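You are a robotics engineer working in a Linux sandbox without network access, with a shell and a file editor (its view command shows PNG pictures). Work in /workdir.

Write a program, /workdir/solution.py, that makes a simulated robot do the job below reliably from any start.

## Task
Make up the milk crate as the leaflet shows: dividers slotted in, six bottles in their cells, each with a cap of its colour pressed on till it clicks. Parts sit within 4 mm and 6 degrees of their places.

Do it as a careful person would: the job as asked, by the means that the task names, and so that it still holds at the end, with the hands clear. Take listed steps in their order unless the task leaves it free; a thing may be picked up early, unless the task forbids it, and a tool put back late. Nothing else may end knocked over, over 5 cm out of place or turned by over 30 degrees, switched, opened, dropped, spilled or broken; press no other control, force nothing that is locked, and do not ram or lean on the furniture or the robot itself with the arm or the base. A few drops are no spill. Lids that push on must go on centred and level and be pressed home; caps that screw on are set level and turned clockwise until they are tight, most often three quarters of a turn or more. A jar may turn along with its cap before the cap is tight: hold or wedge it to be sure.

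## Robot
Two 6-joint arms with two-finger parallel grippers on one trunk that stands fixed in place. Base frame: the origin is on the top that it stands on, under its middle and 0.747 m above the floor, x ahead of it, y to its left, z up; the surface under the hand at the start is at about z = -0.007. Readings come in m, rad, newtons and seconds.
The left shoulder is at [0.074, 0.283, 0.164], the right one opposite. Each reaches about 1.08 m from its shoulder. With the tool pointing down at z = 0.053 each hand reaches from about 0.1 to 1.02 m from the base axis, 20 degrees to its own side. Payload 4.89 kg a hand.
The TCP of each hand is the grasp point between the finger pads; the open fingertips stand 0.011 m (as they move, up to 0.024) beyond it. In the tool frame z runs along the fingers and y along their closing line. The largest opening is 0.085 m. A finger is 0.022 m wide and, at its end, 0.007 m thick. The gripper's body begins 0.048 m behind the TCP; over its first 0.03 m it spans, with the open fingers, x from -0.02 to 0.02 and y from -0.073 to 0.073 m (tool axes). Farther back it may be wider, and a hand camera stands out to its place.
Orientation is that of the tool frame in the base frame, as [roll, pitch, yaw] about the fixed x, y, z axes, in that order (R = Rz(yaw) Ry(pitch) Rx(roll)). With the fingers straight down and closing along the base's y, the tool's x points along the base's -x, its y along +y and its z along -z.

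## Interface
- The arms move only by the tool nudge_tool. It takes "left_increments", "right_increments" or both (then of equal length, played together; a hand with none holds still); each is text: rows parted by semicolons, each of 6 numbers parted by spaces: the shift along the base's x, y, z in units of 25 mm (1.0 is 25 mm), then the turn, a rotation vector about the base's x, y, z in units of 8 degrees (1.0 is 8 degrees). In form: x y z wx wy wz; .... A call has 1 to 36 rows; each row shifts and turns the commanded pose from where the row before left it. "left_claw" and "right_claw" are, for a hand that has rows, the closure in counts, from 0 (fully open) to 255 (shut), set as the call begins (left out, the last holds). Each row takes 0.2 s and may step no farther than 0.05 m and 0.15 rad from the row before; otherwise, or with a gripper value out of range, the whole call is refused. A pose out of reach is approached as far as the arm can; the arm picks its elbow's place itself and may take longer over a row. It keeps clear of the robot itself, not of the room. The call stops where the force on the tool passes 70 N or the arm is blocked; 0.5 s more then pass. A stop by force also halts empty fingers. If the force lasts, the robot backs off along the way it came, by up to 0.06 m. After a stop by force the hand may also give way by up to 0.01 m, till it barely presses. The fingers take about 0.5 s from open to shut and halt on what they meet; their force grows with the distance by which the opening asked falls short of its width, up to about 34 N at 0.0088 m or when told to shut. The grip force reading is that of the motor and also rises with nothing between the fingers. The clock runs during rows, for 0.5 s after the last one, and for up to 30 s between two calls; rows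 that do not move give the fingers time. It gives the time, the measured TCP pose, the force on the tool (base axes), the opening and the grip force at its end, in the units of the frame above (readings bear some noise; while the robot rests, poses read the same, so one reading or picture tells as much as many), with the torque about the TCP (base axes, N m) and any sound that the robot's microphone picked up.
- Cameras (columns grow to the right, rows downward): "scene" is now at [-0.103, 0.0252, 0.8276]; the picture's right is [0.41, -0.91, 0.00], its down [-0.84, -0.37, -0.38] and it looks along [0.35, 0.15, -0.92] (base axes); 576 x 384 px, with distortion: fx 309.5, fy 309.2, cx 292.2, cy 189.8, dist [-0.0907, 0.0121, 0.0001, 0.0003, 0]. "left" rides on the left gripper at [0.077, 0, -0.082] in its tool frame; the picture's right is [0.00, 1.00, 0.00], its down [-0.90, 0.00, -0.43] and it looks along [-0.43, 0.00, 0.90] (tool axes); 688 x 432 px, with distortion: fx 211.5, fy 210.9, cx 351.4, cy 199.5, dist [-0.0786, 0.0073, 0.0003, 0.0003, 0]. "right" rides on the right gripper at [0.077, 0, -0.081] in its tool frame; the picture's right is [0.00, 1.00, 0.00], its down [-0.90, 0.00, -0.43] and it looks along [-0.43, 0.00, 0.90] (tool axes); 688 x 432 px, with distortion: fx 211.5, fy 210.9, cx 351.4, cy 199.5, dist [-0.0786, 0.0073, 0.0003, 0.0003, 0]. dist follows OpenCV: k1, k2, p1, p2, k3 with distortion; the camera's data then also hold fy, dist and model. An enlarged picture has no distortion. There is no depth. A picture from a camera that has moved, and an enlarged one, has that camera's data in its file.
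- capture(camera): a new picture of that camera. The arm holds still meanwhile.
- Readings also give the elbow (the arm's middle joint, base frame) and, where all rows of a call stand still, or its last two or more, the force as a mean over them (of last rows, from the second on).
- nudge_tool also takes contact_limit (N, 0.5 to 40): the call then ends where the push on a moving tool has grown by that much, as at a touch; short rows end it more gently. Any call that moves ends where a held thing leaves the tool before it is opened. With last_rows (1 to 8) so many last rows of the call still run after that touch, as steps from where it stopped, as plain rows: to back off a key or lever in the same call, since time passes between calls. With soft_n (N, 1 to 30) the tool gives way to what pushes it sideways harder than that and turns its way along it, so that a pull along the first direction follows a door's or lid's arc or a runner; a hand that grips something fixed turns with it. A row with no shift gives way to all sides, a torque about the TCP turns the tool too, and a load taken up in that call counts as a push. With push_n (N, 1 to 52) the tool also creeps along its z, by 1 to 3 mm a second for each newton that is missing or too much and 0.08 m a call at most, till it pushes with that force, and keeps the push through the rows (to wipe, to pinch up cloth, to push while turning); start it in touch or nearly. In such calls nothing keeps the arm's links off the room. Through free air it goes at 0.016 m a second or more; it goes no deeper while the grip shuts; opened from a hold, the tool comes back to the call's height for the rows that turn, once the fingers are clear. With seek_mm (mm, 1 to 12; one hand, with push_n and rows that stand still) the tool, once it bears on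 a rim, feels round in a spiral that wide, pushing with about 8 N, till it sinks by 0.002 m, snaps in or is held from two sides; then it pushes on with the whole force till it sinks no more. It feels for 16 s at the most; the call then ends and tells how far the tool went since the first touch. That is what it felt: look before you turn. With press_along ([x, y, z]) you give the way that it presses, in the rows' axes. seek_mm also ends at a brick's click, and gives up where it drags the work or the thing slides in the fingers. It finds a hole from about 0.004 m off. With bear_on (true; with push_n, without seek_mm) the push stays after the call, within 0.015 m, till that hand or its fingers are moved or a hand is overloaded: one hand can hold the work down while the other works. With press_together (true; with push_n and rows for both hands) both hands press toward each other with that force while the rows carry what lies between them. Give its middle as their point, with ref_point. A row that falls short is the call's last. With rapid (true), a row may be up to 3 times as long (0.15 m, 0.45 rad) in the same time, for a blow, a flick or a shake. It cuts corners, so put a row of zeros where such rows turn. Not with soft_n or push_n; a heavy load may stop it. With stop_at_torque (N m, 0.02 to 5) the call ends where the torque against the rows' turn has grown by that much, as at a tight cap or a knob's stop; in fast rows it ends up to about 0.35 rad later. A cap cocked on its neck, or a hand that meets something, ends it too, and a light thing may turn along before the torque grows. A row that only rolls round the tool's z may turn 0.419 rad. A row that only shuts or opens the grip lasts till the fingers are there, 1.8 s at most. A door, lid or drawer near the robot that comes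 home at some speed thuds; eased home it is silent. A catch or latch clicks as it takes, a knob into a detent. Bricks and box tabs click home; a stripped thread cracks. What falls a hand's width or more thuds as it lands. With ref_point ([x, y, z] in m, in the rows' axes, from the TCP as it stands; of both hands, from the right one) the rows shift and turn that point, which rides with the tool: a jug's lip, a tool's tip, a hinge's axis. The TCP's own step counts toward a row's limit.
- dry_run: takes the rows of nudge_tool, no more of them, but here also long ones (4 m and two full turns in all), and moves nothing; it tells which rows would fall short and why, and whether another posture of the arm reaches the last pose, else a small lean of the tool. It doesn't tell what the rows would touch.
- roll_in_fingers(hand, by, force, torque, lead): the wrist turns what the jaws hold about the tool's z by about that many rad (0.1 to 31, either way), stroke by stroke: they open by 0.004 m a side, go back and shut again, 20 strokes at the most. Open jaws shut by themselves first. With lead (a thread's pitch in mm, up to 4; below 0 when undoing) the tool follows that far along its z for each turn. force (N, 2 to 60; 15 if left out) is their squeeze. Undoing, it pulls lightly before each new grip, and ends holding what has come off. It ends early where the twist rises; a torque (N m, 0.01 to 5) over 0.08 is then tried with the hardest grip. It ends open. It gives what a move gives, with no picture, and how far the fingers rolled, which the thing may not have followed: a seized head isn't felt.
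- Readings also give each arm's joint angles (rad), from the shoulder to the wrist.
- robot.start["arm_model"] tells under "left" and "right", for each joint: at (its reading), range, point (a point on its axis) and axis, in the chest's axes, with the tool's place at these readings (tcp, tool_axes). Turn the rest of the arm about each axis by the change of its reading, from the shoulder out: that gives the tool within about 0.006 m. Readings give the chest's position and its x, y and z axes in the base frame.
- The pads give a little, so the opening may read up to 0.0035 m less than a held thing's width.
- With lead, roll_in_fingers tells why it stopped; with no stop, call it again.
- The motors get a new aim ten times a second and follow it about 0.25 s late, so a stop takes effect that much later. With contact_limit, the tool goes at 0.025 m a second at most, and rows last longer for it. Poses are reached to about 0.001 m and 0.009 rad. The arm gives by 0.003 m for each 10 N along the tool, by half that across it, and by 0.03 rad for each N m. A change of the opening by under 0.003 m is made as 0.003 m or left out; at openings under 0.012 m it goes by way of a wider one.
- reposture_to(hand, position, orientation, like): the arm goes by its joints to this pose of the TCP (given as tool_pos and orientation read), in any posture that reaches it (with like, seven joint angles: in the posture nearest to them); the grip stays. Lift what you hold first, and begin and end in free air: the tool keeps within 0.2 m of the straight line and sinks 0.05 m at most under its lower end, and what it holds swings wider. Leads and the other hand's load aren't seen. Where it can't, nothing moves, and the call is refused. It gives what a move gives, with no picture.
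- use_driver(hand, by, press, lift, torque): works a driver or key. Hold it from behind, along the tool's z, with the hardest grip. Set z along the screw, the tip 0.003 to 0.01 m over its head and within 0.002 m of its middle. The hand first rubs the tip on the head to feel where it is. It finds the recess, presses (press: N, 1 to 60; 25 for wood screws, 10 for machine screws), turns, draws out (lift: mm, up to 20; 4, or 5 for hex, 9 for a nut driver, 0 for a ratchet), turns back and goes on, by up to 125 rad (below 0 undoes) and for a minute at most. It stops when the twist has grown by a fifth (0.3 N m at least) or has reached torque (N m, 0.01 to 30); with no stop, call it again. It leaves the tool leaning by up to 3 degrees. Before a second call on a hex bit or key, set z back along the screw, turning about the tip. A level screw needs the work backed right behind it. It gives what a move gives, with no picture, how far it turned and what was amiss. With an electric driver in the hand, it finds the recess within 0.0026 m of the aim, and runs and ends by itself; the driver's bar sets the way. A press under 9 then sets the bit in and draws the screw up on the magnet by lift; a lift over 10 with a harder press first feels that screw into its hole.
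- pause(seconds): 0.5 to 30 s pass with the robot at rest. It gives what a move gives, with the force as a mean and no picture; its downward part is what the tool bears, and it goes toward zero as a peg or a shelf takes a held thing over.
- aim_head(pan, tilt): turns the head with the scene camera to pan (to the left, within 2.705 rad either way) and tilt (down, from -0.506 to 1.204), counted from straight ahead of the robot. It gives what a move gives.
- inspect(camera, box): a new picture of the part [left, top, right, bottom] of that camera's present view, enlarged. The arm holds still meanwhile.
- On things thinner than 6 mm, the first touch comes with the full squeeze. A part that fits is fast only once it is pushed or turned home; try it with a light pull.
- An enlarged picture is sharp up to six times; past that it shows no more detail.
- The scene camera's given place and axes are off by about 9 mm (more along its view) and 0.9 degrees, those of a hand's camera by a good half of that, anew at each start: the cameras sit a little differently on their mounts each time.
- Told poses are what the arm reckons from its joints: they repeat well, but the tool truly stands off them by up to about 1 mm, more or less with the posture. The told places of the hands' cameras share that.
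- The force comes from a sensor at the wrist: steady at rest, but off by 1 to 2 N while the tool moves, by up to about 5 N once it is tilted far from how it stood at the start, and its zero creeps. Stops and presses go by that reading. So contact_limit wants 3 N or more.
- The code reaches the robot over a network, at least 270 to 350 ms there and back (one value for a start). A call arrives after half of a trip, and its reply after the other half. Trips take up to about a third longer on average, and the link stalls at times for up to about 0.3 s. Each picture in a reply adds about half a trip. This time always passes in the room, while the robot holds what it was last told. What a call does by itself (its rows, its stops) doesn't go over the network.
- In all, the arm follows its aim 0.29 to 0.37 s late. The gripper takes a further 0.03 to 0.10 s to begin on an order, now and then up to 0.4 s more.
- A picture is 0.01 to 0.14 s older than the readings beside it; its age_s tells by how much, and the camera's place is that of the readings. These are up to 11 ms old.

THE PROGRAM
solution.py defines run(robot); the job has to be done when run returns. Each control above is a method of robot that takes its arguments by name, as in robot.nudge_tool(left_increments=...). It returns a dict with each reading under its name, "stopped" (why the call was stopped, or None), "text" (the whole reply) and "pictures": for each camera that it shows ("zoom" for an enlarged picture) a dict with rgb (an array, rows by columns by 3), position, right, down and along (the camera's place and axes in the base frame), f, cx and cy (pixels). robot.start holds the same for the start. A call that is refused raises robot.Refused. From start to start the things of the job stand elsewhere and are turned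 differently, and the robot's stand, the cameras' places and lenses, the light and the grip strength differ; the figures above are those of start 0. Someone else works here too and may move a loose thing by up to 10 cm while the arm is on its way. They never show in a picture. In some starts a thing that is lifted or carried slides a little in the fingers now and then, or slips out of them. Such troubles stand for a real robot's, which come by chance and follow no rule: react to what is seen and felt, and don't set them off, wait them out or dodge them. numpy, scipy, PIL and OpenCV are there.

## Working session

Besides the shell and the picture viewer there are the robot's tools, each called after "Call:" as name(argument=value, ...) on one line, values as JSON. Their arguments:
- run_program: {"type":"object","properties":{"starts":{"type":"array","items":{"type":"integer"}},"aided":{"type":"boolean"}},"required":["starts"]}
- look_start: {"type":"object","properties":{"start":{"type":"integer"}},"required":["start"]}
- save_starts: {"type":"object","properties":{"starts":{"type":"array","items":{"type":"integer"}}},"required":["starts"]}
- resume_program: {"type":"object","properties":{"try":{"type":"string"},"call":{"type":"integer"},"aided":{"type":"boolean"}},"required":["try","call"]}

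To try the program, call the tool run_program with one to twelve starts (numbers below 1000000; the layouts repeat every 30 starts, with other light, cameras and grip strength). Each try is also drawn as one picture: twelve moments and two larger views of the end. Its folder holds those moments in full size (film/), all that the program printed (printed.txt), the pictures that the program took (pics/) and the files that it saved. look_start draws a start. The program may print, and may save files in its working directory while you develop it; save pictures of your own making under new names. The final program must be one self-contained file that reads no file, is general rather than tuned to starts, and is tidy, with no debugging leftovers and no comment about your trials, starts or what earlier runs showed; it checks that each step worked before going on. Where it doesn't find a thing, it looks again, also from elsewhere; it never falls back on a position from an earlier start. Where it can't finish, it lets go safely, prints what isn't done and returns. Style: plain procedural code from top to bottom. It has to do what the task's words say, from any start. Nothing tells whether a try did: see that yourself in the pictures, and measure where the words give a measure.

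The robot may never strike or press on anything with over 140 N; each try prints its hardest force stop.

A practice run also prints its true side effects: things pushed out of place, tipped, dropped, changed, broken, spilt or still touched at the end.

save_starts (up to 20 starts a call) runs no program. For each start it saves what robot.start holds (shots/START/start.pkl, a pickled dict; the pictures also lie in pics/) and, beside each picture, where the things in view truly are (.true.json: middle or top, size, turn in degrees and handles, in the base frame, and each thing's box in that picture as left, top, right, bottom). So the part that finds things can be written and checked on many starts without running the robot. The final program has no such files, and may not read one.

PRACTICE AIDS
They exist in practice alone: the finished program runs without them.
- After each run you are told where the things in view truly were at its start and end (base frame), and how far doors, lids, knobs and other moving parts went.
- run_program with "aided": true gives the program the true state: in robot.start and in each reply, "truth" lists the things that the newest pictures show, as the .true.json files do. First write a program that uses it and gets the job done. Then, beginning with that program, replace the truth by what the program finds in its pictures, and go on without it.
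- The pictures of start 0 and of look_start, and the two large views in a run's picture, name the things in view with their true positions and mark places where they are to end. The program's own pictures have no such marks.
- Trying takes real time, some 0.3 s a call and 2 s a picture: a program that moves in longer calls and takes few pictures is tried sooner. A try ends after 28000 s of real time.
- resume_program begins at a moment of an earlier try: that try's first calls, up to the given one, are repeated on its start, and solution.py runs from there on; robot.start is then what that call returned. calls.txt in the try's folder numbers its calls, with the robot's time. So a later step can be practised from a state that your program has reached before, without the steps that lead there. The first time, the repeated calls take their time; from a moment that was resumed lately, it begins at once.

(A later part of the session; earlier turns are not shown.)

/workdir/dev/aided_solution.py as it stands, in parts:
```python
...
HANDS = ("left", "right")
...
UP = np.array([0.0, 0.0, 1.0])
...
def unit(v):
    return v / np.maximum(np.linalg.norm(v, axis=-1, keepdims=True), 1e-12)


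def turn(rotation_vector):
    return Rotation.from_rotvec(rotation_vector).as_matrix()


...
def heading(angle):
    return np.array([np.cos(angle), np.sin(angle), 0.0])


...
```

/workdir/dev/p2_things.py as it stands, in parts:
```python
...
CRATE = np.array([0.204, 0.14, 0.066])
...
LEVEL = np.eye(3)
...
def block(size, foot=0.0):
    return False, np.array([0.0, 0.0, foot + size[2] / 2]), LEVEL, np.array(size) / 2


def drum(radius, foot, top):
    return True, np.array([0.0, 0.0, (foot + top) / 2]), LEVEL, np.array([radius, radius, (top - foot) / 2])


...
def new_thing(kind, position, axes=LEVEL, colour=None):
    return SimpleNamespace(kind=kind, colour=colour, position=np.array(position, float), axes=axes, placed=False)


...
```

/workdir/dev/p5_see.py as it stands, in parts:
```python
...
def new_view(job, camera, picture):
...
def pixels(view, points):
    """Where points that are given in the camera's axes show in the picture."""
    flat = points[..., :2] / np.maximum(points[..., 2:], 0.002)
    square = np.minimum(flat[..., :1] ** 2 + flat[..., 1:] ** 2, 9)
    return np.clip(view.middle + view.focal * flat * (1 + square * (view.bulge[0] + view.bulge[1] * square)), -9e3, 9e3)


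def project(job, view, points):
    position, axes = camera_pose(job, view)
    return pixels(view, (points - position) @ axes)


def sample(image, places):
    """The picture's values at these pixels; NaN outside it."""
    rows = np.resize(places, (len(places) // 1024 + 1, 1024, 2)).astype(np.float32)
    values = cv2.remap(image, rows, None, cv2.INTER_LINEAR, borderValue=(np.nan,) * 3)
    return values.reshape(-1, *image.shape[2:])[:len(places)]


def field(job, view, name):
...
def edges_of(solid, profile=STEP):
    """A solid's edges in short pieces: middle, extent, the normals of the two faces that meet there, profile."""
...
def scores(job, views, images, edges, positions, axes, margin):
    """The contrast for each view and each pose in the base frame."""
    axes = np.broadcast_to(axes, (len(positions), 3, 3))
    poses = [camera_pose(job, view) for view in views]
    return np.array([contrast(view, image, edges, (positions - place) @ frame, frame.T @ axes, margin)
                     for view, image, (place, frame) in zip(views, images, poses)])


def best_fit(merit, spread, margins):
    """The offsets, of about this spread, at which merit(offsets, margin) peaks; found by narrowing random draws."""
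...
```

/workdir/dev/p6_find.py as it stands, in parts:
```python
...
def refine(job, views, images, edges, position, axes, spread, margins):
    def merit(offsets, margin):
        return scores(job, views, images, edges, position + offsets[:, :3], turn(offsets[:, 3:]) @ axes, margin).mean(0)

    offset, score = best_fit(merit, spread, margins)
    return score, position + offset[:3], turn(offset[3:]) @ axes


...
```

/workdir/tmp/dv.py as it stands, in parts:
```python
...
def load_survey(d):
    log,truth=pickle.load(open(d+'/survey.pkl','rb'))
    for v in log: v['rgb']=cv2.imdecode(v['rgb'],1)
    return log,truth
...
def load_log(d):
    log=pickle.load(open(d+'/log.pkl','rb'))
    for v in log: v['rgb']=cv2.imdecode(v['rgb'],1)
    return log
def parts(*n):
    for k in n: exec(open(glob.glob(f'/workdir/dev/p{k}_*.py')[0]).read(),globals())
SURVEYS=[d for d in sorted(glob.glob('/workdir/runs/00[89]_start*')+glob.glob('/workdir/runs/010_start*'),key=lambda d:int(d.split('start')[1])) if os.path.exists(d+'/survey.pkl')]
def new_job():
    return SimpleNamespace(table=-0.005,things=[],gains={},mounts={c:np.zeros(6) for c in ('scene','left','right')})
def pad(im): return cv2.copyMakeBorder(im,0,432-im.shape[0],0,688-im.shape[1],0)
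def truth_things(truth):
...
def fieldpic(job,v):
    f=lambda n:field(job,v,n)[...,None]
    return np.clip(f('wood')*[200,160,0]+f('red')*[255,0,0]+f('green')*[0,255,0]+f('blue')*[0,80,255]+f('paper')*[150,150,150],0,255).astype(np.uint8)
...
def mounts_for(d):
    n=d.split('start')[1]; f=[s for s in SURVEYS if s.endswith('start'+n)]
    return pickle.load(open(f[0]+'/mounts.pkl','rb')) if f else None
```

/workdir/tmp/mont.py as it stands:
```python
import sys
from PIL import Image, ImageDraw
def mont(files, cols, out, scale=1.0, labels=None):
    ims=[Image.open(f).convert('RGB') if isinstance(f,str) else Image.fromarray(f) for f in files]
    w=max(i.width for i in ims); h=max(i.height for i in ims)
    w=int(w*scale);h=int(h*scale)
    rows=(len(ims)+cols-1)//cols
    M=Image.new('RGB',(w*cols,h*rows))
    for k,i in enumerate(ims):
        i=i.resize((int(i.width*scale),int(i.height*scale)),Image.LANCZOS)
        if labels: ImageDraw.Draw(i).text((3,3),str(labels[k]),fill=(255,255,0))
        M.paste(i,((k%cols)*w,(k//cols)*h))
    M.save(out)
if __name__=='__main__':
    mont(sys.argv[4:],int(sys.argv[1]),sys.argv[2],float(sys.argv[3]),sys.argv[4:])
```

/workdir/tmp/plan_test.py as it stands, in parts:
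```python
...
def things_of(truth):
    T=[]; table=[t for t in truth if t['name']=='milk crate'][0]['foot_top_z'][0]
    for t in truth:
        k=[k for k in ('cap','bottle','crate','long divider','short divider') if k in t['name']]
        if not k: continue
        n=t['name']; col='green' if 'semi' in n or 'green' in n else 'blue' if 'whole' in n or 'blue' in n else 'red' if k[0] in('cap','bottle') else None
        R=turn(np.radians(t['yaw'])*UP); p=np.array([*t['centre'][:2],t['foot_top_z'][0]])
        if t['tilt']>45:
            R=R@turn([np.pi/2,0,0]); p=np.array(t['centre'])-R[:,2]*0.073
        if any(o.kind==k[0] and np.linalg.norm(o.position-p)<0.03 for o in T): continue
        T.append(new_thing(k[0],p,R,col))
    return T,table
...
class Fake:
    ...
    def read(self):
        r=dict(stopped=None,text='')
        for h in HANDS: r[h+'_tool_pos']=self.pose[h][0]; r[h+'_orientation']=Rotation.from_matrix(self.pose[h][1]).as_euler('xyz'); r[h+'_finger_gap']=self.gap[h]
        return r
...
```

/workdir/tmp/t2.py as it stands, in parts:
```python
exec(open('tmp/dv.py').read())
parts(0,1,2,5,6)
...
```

View /workdir/tmp/m1.png

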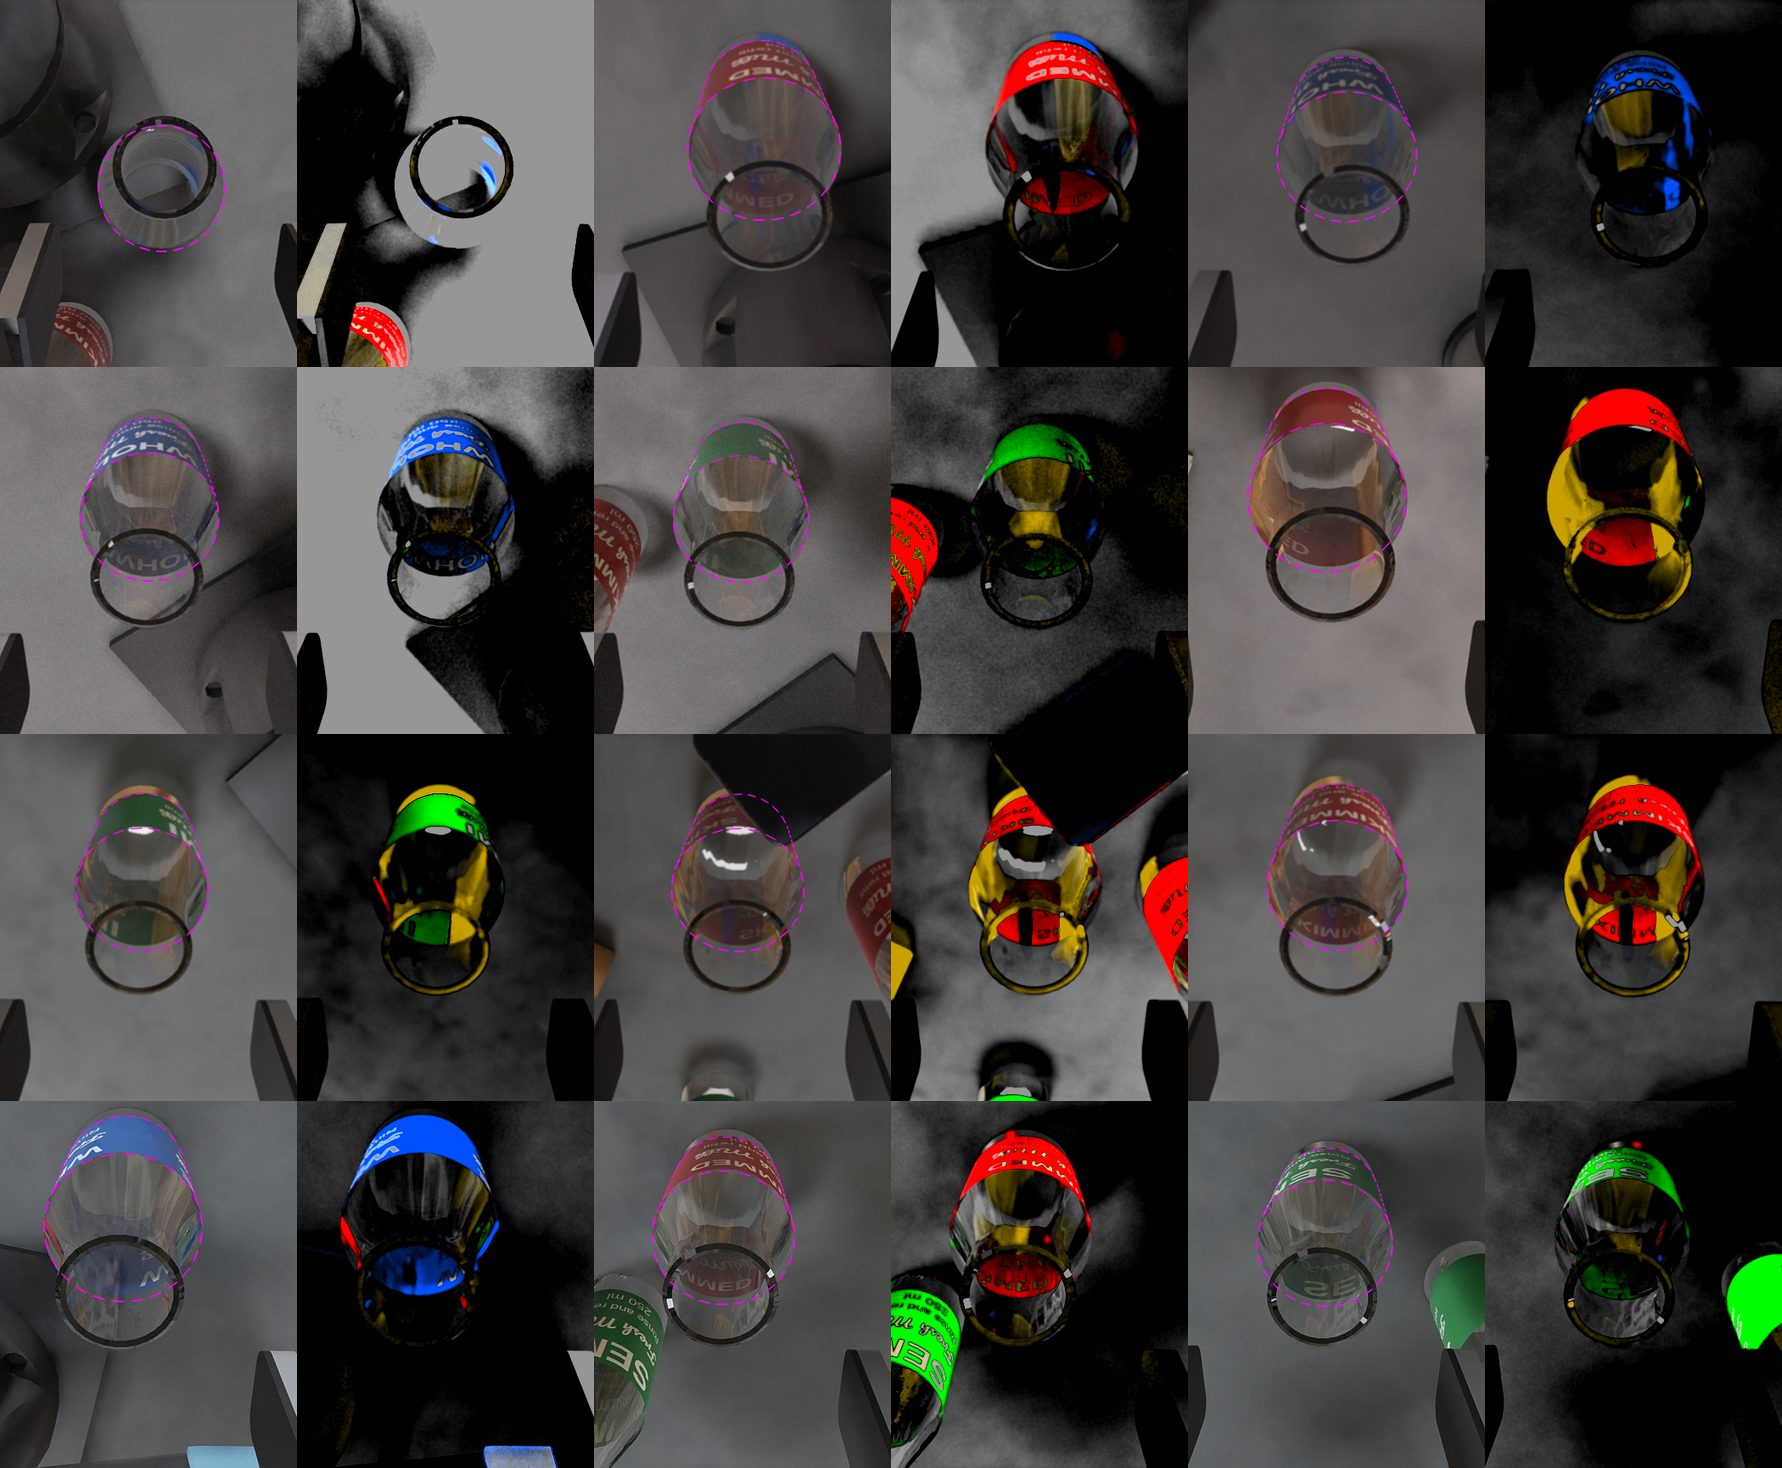

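```bash
cd /workdir && cat > tmp/a.py <<'E'
exec(open('tmp/dv.py').read())
parts(0,1,2,5,6)
def fine_edges(solid,n=4):
    E=edges_of(solid); out=[]
    for k in range(n):
        F=E.copy(); F[:,:3]+=E[:,3:6]*((k+.5)/n-.5); F[:,3:6]/=n; out.append(F)
    return np.concatenate(out)
FE=fine_edges(block(CRATE))
def ls_cal(job,views,crate,bias=True,show=False):
    h=views[0].camera; x=np.r_[job.mounts[h],0,0,0,0,0]; x0=x.copy()
    def cam(x,view,P):
        W=crate.position+x[6:9]+P@(turn(x[9]*UP)@crate.axes).T
        return pixels(view,((W-view.position)@view.axes-x[:3])@turn(x[3:6]))
    for reach in (0.003,0.002,0.002):
        obs=[]
        for view in views:
            eye=(view.position-crate.position)@crate.axes; E=FE
            a=np.sum((eye-E[:,:3])*E[:,6:9],1); b=np.sum((eye-E[:,:3])*E[:,9:12],1); k=a*b<0; E=E[k]
            out=unit(E[:,6:9]*np.abs(b[k,None])+E[:,9:12]*np.abs(a[k,None]))
            on=cam(x,view,E[:,:3]); t=unit(cam(x,view,E[:,:3]+E[:,3:6]*.1)-on); n=np.c_[-t[:,1],t[:,0]]
            sc=np.sum((cam(x,view,E[:,:3]+.001*out)-on)*n,1)/.001; n=n*np.sign(sc)[:,None]; sc=np.abs(sc)
            offs=np.arange(-reach-.001,reach+.00101,.0001)
            vals=sample(field(job,view,'wood'),(on[:,None]+offs[:,None]*(n*sc[:,None])[:,None]).reshape(-1,2)).reshape(len(on),-1)
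            r=-ndimage.gaussian_filter1d(np.nan_to_num(vals),5,axis=1,order=1)[:,10:-10]*12.5; r[np.isnan(vals).any(1)]=0
            i=r.argmax(1); w=r.max(1); ok=w>0.25
            obs.append((view,E[ok,:3],(on+offs[10:-10][i,None]*n*sc[:,None])[ok],(n/sc[:,None])[ok],w[ok],E[ok,11]))
        def res(x): return np.concatenate([(np.sum((cam(x,v,P)-u)*n,1)+x[10])/0.0003 for v,P,u,n,w,_ in obs]+[0.3*x[:6]/[.005,.005,.01,.01,.01,.01],[x[10]/(0.001 if bias else 1e-6)]])
        x=least_squares(res,x,loss='cauchy' if bias else 'soft_l1',x_scale=0.001).x
    r=res(x)[:-7]*.3; z=np.concatenate([o[5] for o in obs])
    if show: print('   n',len(r),'mad %.2f'%np.median(np.abs(r)),'by edge',[np.median(r[z==k]).round(2) for k in(1,0,-1) if (z==k).any()],'bias %.2f'%(x[10]*1000),'d',((x-x0)[:3]*1000).round(1),np.degrees((x-x0)[3:6]).round(2))
    job.mounts[h]=x[:6]; crate.position=crate.position+x[6:9]; crate.axes=turn(x[9]*UP)@crate.axes
RING=edges_of(drum(.0163,.1459,.146),LINE)
allr={0:[],1:[]}
for d in sorted(glob.glob('runs/014_start*')):
    log=load_log(d); job=new_job(); job.mounts=mounts_for(d)
    for v in log[:3]: new_view(job,v['camera'],v)
    c=[t for t in truth_things(log[0]['truth']) if t.kind=='crate'][0]; job.table=c.position[2]
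    sl,_=load_survey([s for s in SURVEYS if s.endswith('start'+d.split('start')[1])][0])
    for h in HANDS:
      W=[new_view(job,h,v) for v in sl if v['tag']=='cal' and v['camera']==h]
      if len(W)<3: continue
      for mode in (0,1):
        if mode:
            o=new_thing('crate',c.position,c.axes); ls_cal(job,W,o,show=True); print('   crate',((o.position-c.position)*1000).round(1))
        errs=[]
        for v in log:
          if v['tag']=='hover' and v.get('kind') in('bottle','cap') and 'dist' not in v and v['camera']==h:
            w=new_view(job,v['camera'],v); t=min([t for t in truth_things(v['truth']) if t.kind==v['kind']],key=lambda t:np.linalg.norm(t.position-v['at']))
            if t.kind=='bottle': s,p,R=refine(job,[w],[field(job,w,'glass')],RING,t.position,LEVEL,[.003,.003,0,0,0,0],(0.008,0.002))
            else: s,p,R=refine(job,[w],[field(job,w,t.colour)],LOOKS['cap'],t.position,LEVEL,[.003,.003,0,0,0,0],(0.008,0.0015))
            errs.append(((p-t.position)@v['tool'][h][1]*1000)[:2])
        allr[mode]+=errs
        if errs: print(d[-7:],h,mode,len(errs),np.mean(errs,0).round(1),np.std(errs,0).round(1))
for m in allr: print(m,np.mean(allr[m],0),np.std(allr[m],0))
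E
time python tmp/a.py
```

```text
_start0 left 0 10 [ 1.7 -0.9] [0.5 0.2]
   n 704 mad 0.12 by edge [np.float64(0.02)] bias 0.94 d [ 1.   1.9 -2.8] [ 0.21 -0.28  0.33]
   crate [ 0.2 -0.2 -2.3]
_start0 left 1 10 [ 0.5 -0.6] [0.4 0.3]
_start0 right 0 4 [1.4 0.3] [0.4 0.4]
   n 704 mad 0.15 by edge [np.float64(0.04)] bias 1.04 d [-1.3  1.5 -2.6] [ 0.17  0.45 -0.8 ]
   crate [ 0.4 -0.  -1.6]
_start0 right 1 4 [-0.   0.5] [0.3 0.4]
start10 left 0 14 [0.7 0.1] [0.3 0.4]
   n 704 mad 0.18 by edge [np.float64(-0.01)] bias 0.88 d [-0.1 -0.5 -1.9] [-0.18 -0.1   0.41]
   crate [ 0.5 -0.1 -2.5]
start10 left 1 14 [ 0.6 -0.2] [0.3 0.4]
start10 right 0 2 [ 0.2 -0.2] [0.3 0.2]
   n 704 mad 0.15 by edge [np.float64(-0.04)] bias 0.55 d [ 0.4 -0.3 -1.4] [-0.13 -0.1   0.1 ]
   crate [ 0.7  0.5 -1.3]
start10 right 1 2 [-0.1 -0.1] [0.3 0.2]
start11 left 0 7 [ 0.9 -0.4] [0.5 0.4]
   n 704 mad 0.13 by edge [np.float64(0.03)] bias 1.23 d [ 0.8 -0.7 -2.9] [-0.26 -0.11 -0.15]
   crate [-0.3 -0.1 -2. ]
start11 left 1 7 [0.7 0. ] [0.4 0.3]
start11 right 0 5 [1.  0.3] [0.3 0.3]
   n 704 mad 0.16 by edge [np.float64(-0.03)] bias 0.88 d [-0.6  1.4 -2.6] [ 0.15  0.44 -1.35]
   crate [-0.1 -0.3 -0.5]
start11 right 1 5 [-0.6  1.1] [0.3 0.3]
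start16 left 0 12 [1.5 0.1] [0.3 0.3]
   n 704 mad 0.13 by edge [np.float64(-0.02)] bias 1.17 d [-1.1  1.6 -2.7] [0.16 0.11 0.41]
   crate [-0.4 -0.4 -2.1]
start16 left 1 12 [ 0.1 -0.6] [0.4 0.3]
start16 right 0 1 [ 0.5 -1.5] [0. 0.]
   n 704 mad 0.15 by edge [np.float64(-0.0)] bias 1.17 d [ 0.  -0.3 -3. ] [-0.2   0.1  -0.32]
   crate [-0.2 -0.7 -1.6]
start16 right 1 1 [ 0.1 -1.2] [0. 0.]
_start3 left 0 2 [-0.   0.1] [0.2 0.3]
   n 704 mad 0.12 by edge [np.float64(-0.02)] bias 0.98 d [ 1.1  0.4 -2.3] [-0.01 -0.19 -0.14]
   crate [ 0.2 -1.1 -1.6]
_start3 left 1 2 [-0.9  0.9] [0.3 0.2]
   n 704 mad 0.12 by edge [np.float64(0.01)] bias 0.81 d [-0.3  1.4 -2.4] [ 0.15  0.57 -1.87]
   crate [ 0.4 -0.5 -0.9]
_start5 left 0 1 [ 1.  -0.5] [0. 0.]
   n 704 mad 0.15 by edge [np.float64(-0.04)] bias 1.18 d [ 0.9  0.9 -3.3] [ 0.02 -0.31  0.48]
   crate [-0.8 -0.7 -1.2]
_start5 left 1 1 [ 0.1 -0.7] [0. 0.]
_start5 right 0 12 [0.2 0.3] [0.3 0.2]
   n 698 mad 0.13 by edge [np.float64(-0.03)] bias 0.05 d [ 0.1 -0.3 -0.3] [-0.08 -0.1   0.3 ]
   crate [-0.1 -0.3 -0.6]
_start5 right 1 12 [0.3 0.1] [0.3 0.2]
   n 704 mad 0.12 by edge [np.float64(0.02)] bias 1.02 d [-1.1  1.9 -2.8] [0.21 0.04 0.7 ]
   crate [ 0.2 -0.9 -1.2]
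_start7 right 0 13 [-0.1 -1.2] [0.3 0.3]
   n 704 mad 0.12 by edge [np.float64(-0.02)] bias 1.07 d [ 1.4  1.  -3. ] [ 0.05 -0.31  0.18]
   crate [-0.3 -0.7 -0.6]
_start7 right 1 13 [-1.2 -0.7] [0.4 0.4]
   n 704 mad 0.10 by edge [np.float64(0.01)] bias 1.12 d [ 0.4 -0.5 -2.8] [-0.21 -0.16  0.32]
   crate [ 0.   0.2 -2.3]
   n 736 mad 0.09 by edge [np.float64(0.02), np.float64(0.22), np.float64(-0.18)] bias 0.52 d [-0.1  1.  -1.6] [ 0.09  0.03 -0.05]
   crate [ 0.5  0.4 -1.8]
0 [ 0.7715 -0.2307] [0.7223 0.6667]
1 [ 0.034  -0.2042] [0.7117 0.6253]
real	0m10.339s
user	0m10.171s
sys	0m0.352s
```

```bash
cd /workdir && cat > tmp/a.py <<'E'
exec(open('tmp/dv.py').read())
parts(0,1,2,5,6)
ims=[];lab=[]
for d in [SURVEYS[i] for i in (2,7,13,24)]:
    log,truth=load_survey(d); job=new_job()
    for v in log[:3]:
        w=new_view(job,v['camera'],v); ims+=[pad(v['rgb'])]; lab+=[d[-7:]]
    for v in log[:1]:
        w=new_view(job,v['camera'],v); ims+=[pad(fieldpic(job,w))]; lab+=[d[-7:]]
mont(ims,4,'tmp/m1.png',0.7,lab)
E
python tmp/a.py
```

```text
(no output)
```

View /workdir/tmp/m1.png

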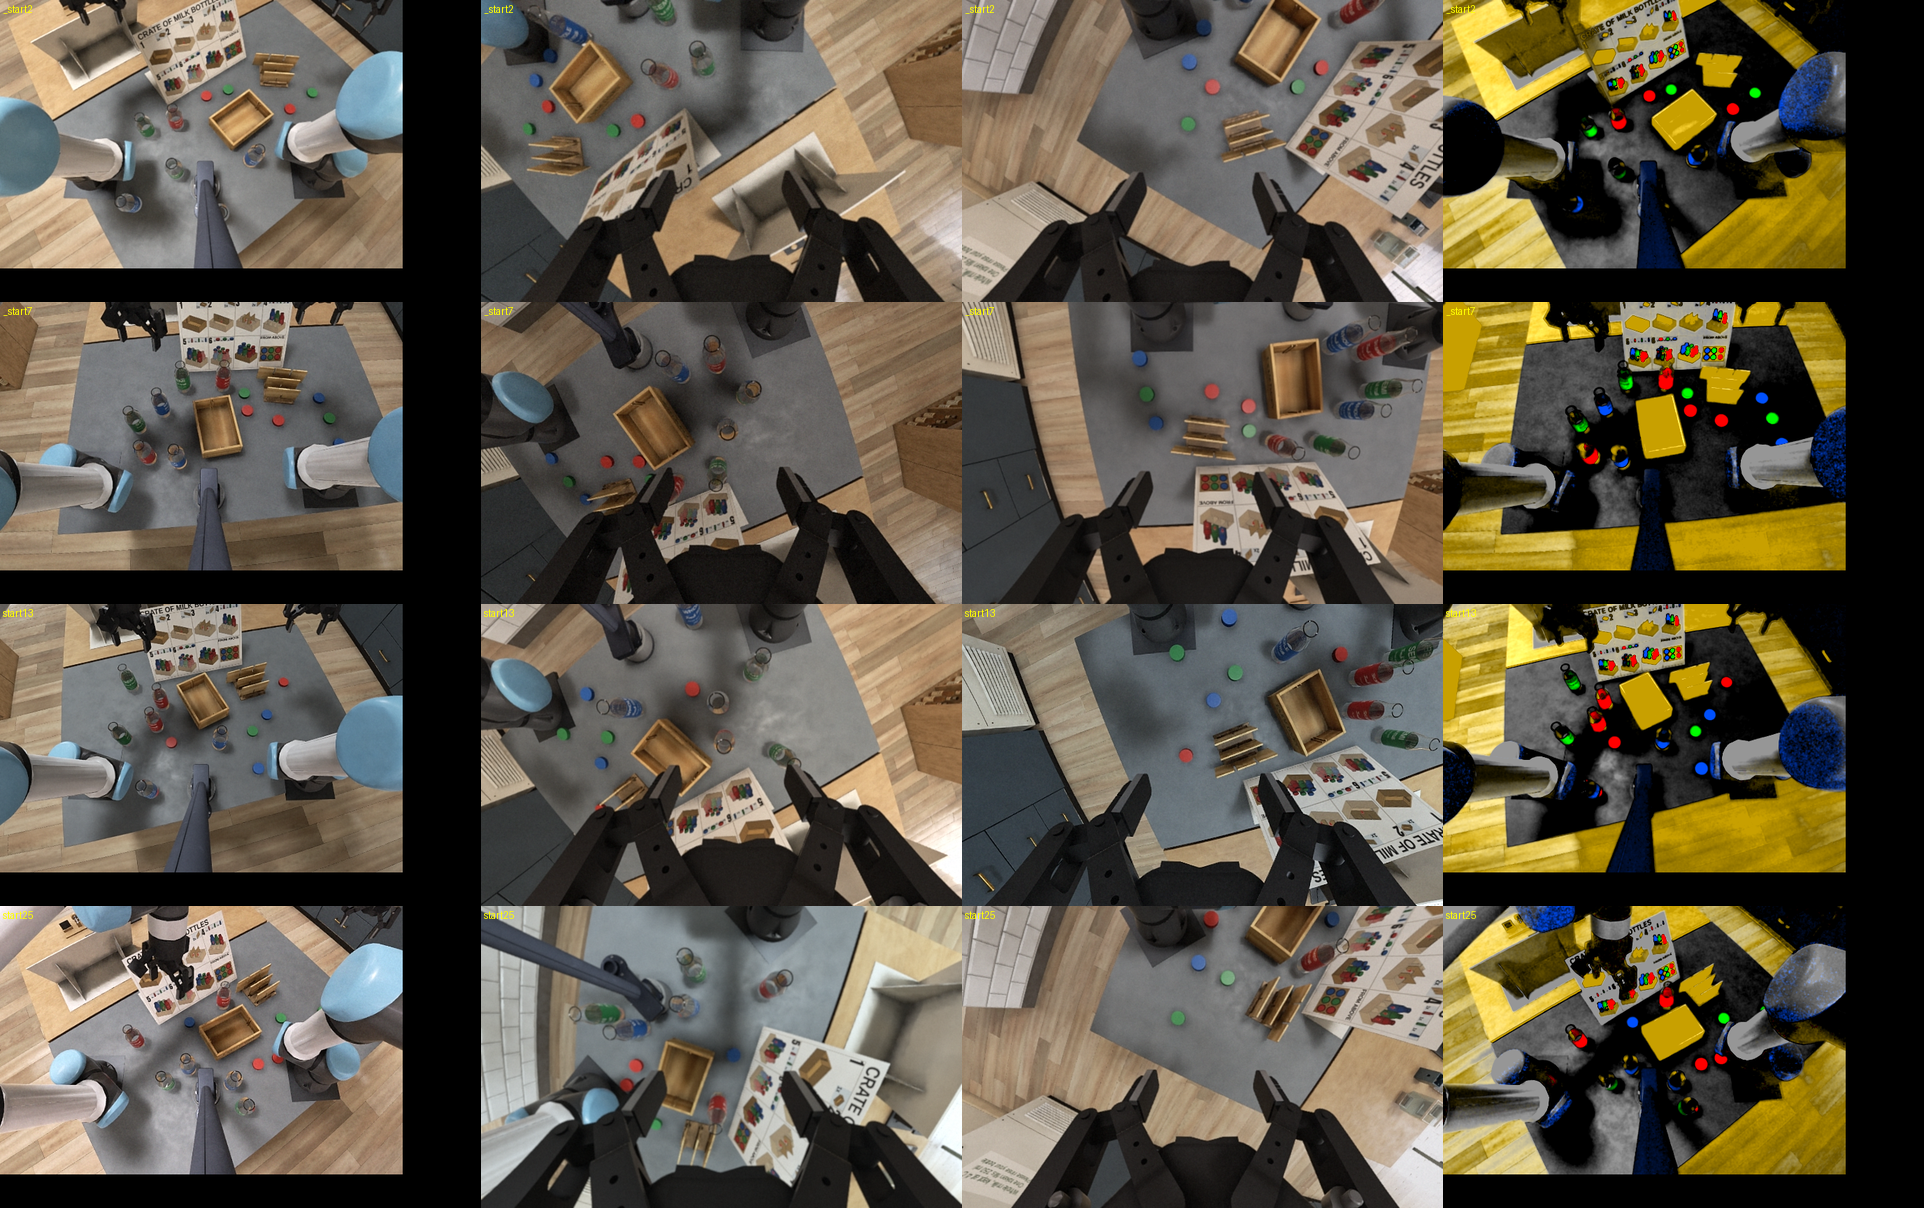

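```bash
cd /workdir && cat > tmp/a.py <<'E'
exec(open('tmp/dv.py').read())
parts(0,1,2,5,6)
from scipy.optimize import minimize
ims=[];lab=[]
for d in SURVEYS:
    log,truth=load_survey(d); job=new_job(); job.mounts=mounts_for(d)
    L=[t for t in truth if 'leaflet' in t['name'] and t['yaw']<0]
    if not L: continue
    t=L[0]; job.table=t['foot_top_z'][0]
    V=[new_view(job,v['camera'],v) for v in log if 'dist' in v][1:]; I=[field(job,v,'paper') for v in V]
    p0=np.array(t['centre'])-0.0965*heading(np.radians(t['yaw']+90)); p0[2]=job.table; R0=turn(np.radians(t['yaw'])*UP)
    def model(x):
        A=turn([1.05+x[5],0,0]); l=.29+x[4]
        return edges_of((False,A[:,1]*l/2,A,np.array([.42+x[3],l,.001])/2)),p0+R0@[x[0],x[1],0],turn(x[2]*UP)@R0,A
    def merit(X,m):
        out=[]
        for x in X:
            e,p,R,A=model(x); out.append(scores(job,V,I,e,p[None],R,m).mean())
        return np.array(out)
    x,s=best_fit(merit,[.01,.01,.01,.02,.02,.08],(.03,.005))
    print(d[-7:],t['size'],x,s,flush=True)
    e,p,R,A=model(x); S=R@A
    U,W=np.meshgrid(np.arange(-.25,.25,.001),np.arange(.33,-.03,-.001)); P=(p+U[...,None]*S[:,0]+W[...,None]*S[:,1]).reshape(-1,3)
    im=np.nanmedian([sample(v.rgb.astype(np.float32),project(job,v,P)) for v in V],0).reshape(*U.shape,3); im=np.nan_to_num(im).astype(np.uint8)
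    im[30::50,::3]=(255,255,0); im[::3,::50]=(255,255,0); ims.append(im)
    if len(ims)==6: break
mont(ims,3,'tmp/m1.png',1)
E
time python tmp/a.py 2>/dev/null
```

```text
_start7 [0.42, 0.193, 0.265] [ 0.0014  0.0009  0.003   0.0043 -0.0415  0.0128] 0.26256191272230206
start10 [0.42, 0.193, 0.265] [-0.001   0.0005  0.0011  0.0043 -0.0122  0.0124] 0.2525895079758447
start11 [0.42, 0.193, 0.265] [-0.0004  0.0007  0.0058  0.0067 -0.0103  0.0023] 0.2956110782337032
start13 [0.42, 0.193, 0.265] [-0.0035  0.0021 -0.0065  0.0093 -0.0432 -0.0042] 0.24806636171099114
start21 [0.42, 0.193, 0.265] [ 0.0001 -0.0007 -0.0079  0.004  -0.042   0.018 ] 0.26192921546263637
start22 [0.42, 0.193, 0.265] [ 0.0003  0.0014 -0.0053  0.0041 -0.0415  0.0268] 0.18986209152351935
real	0m55.076s
user	0m55.846s
sys	0m0.299s
```

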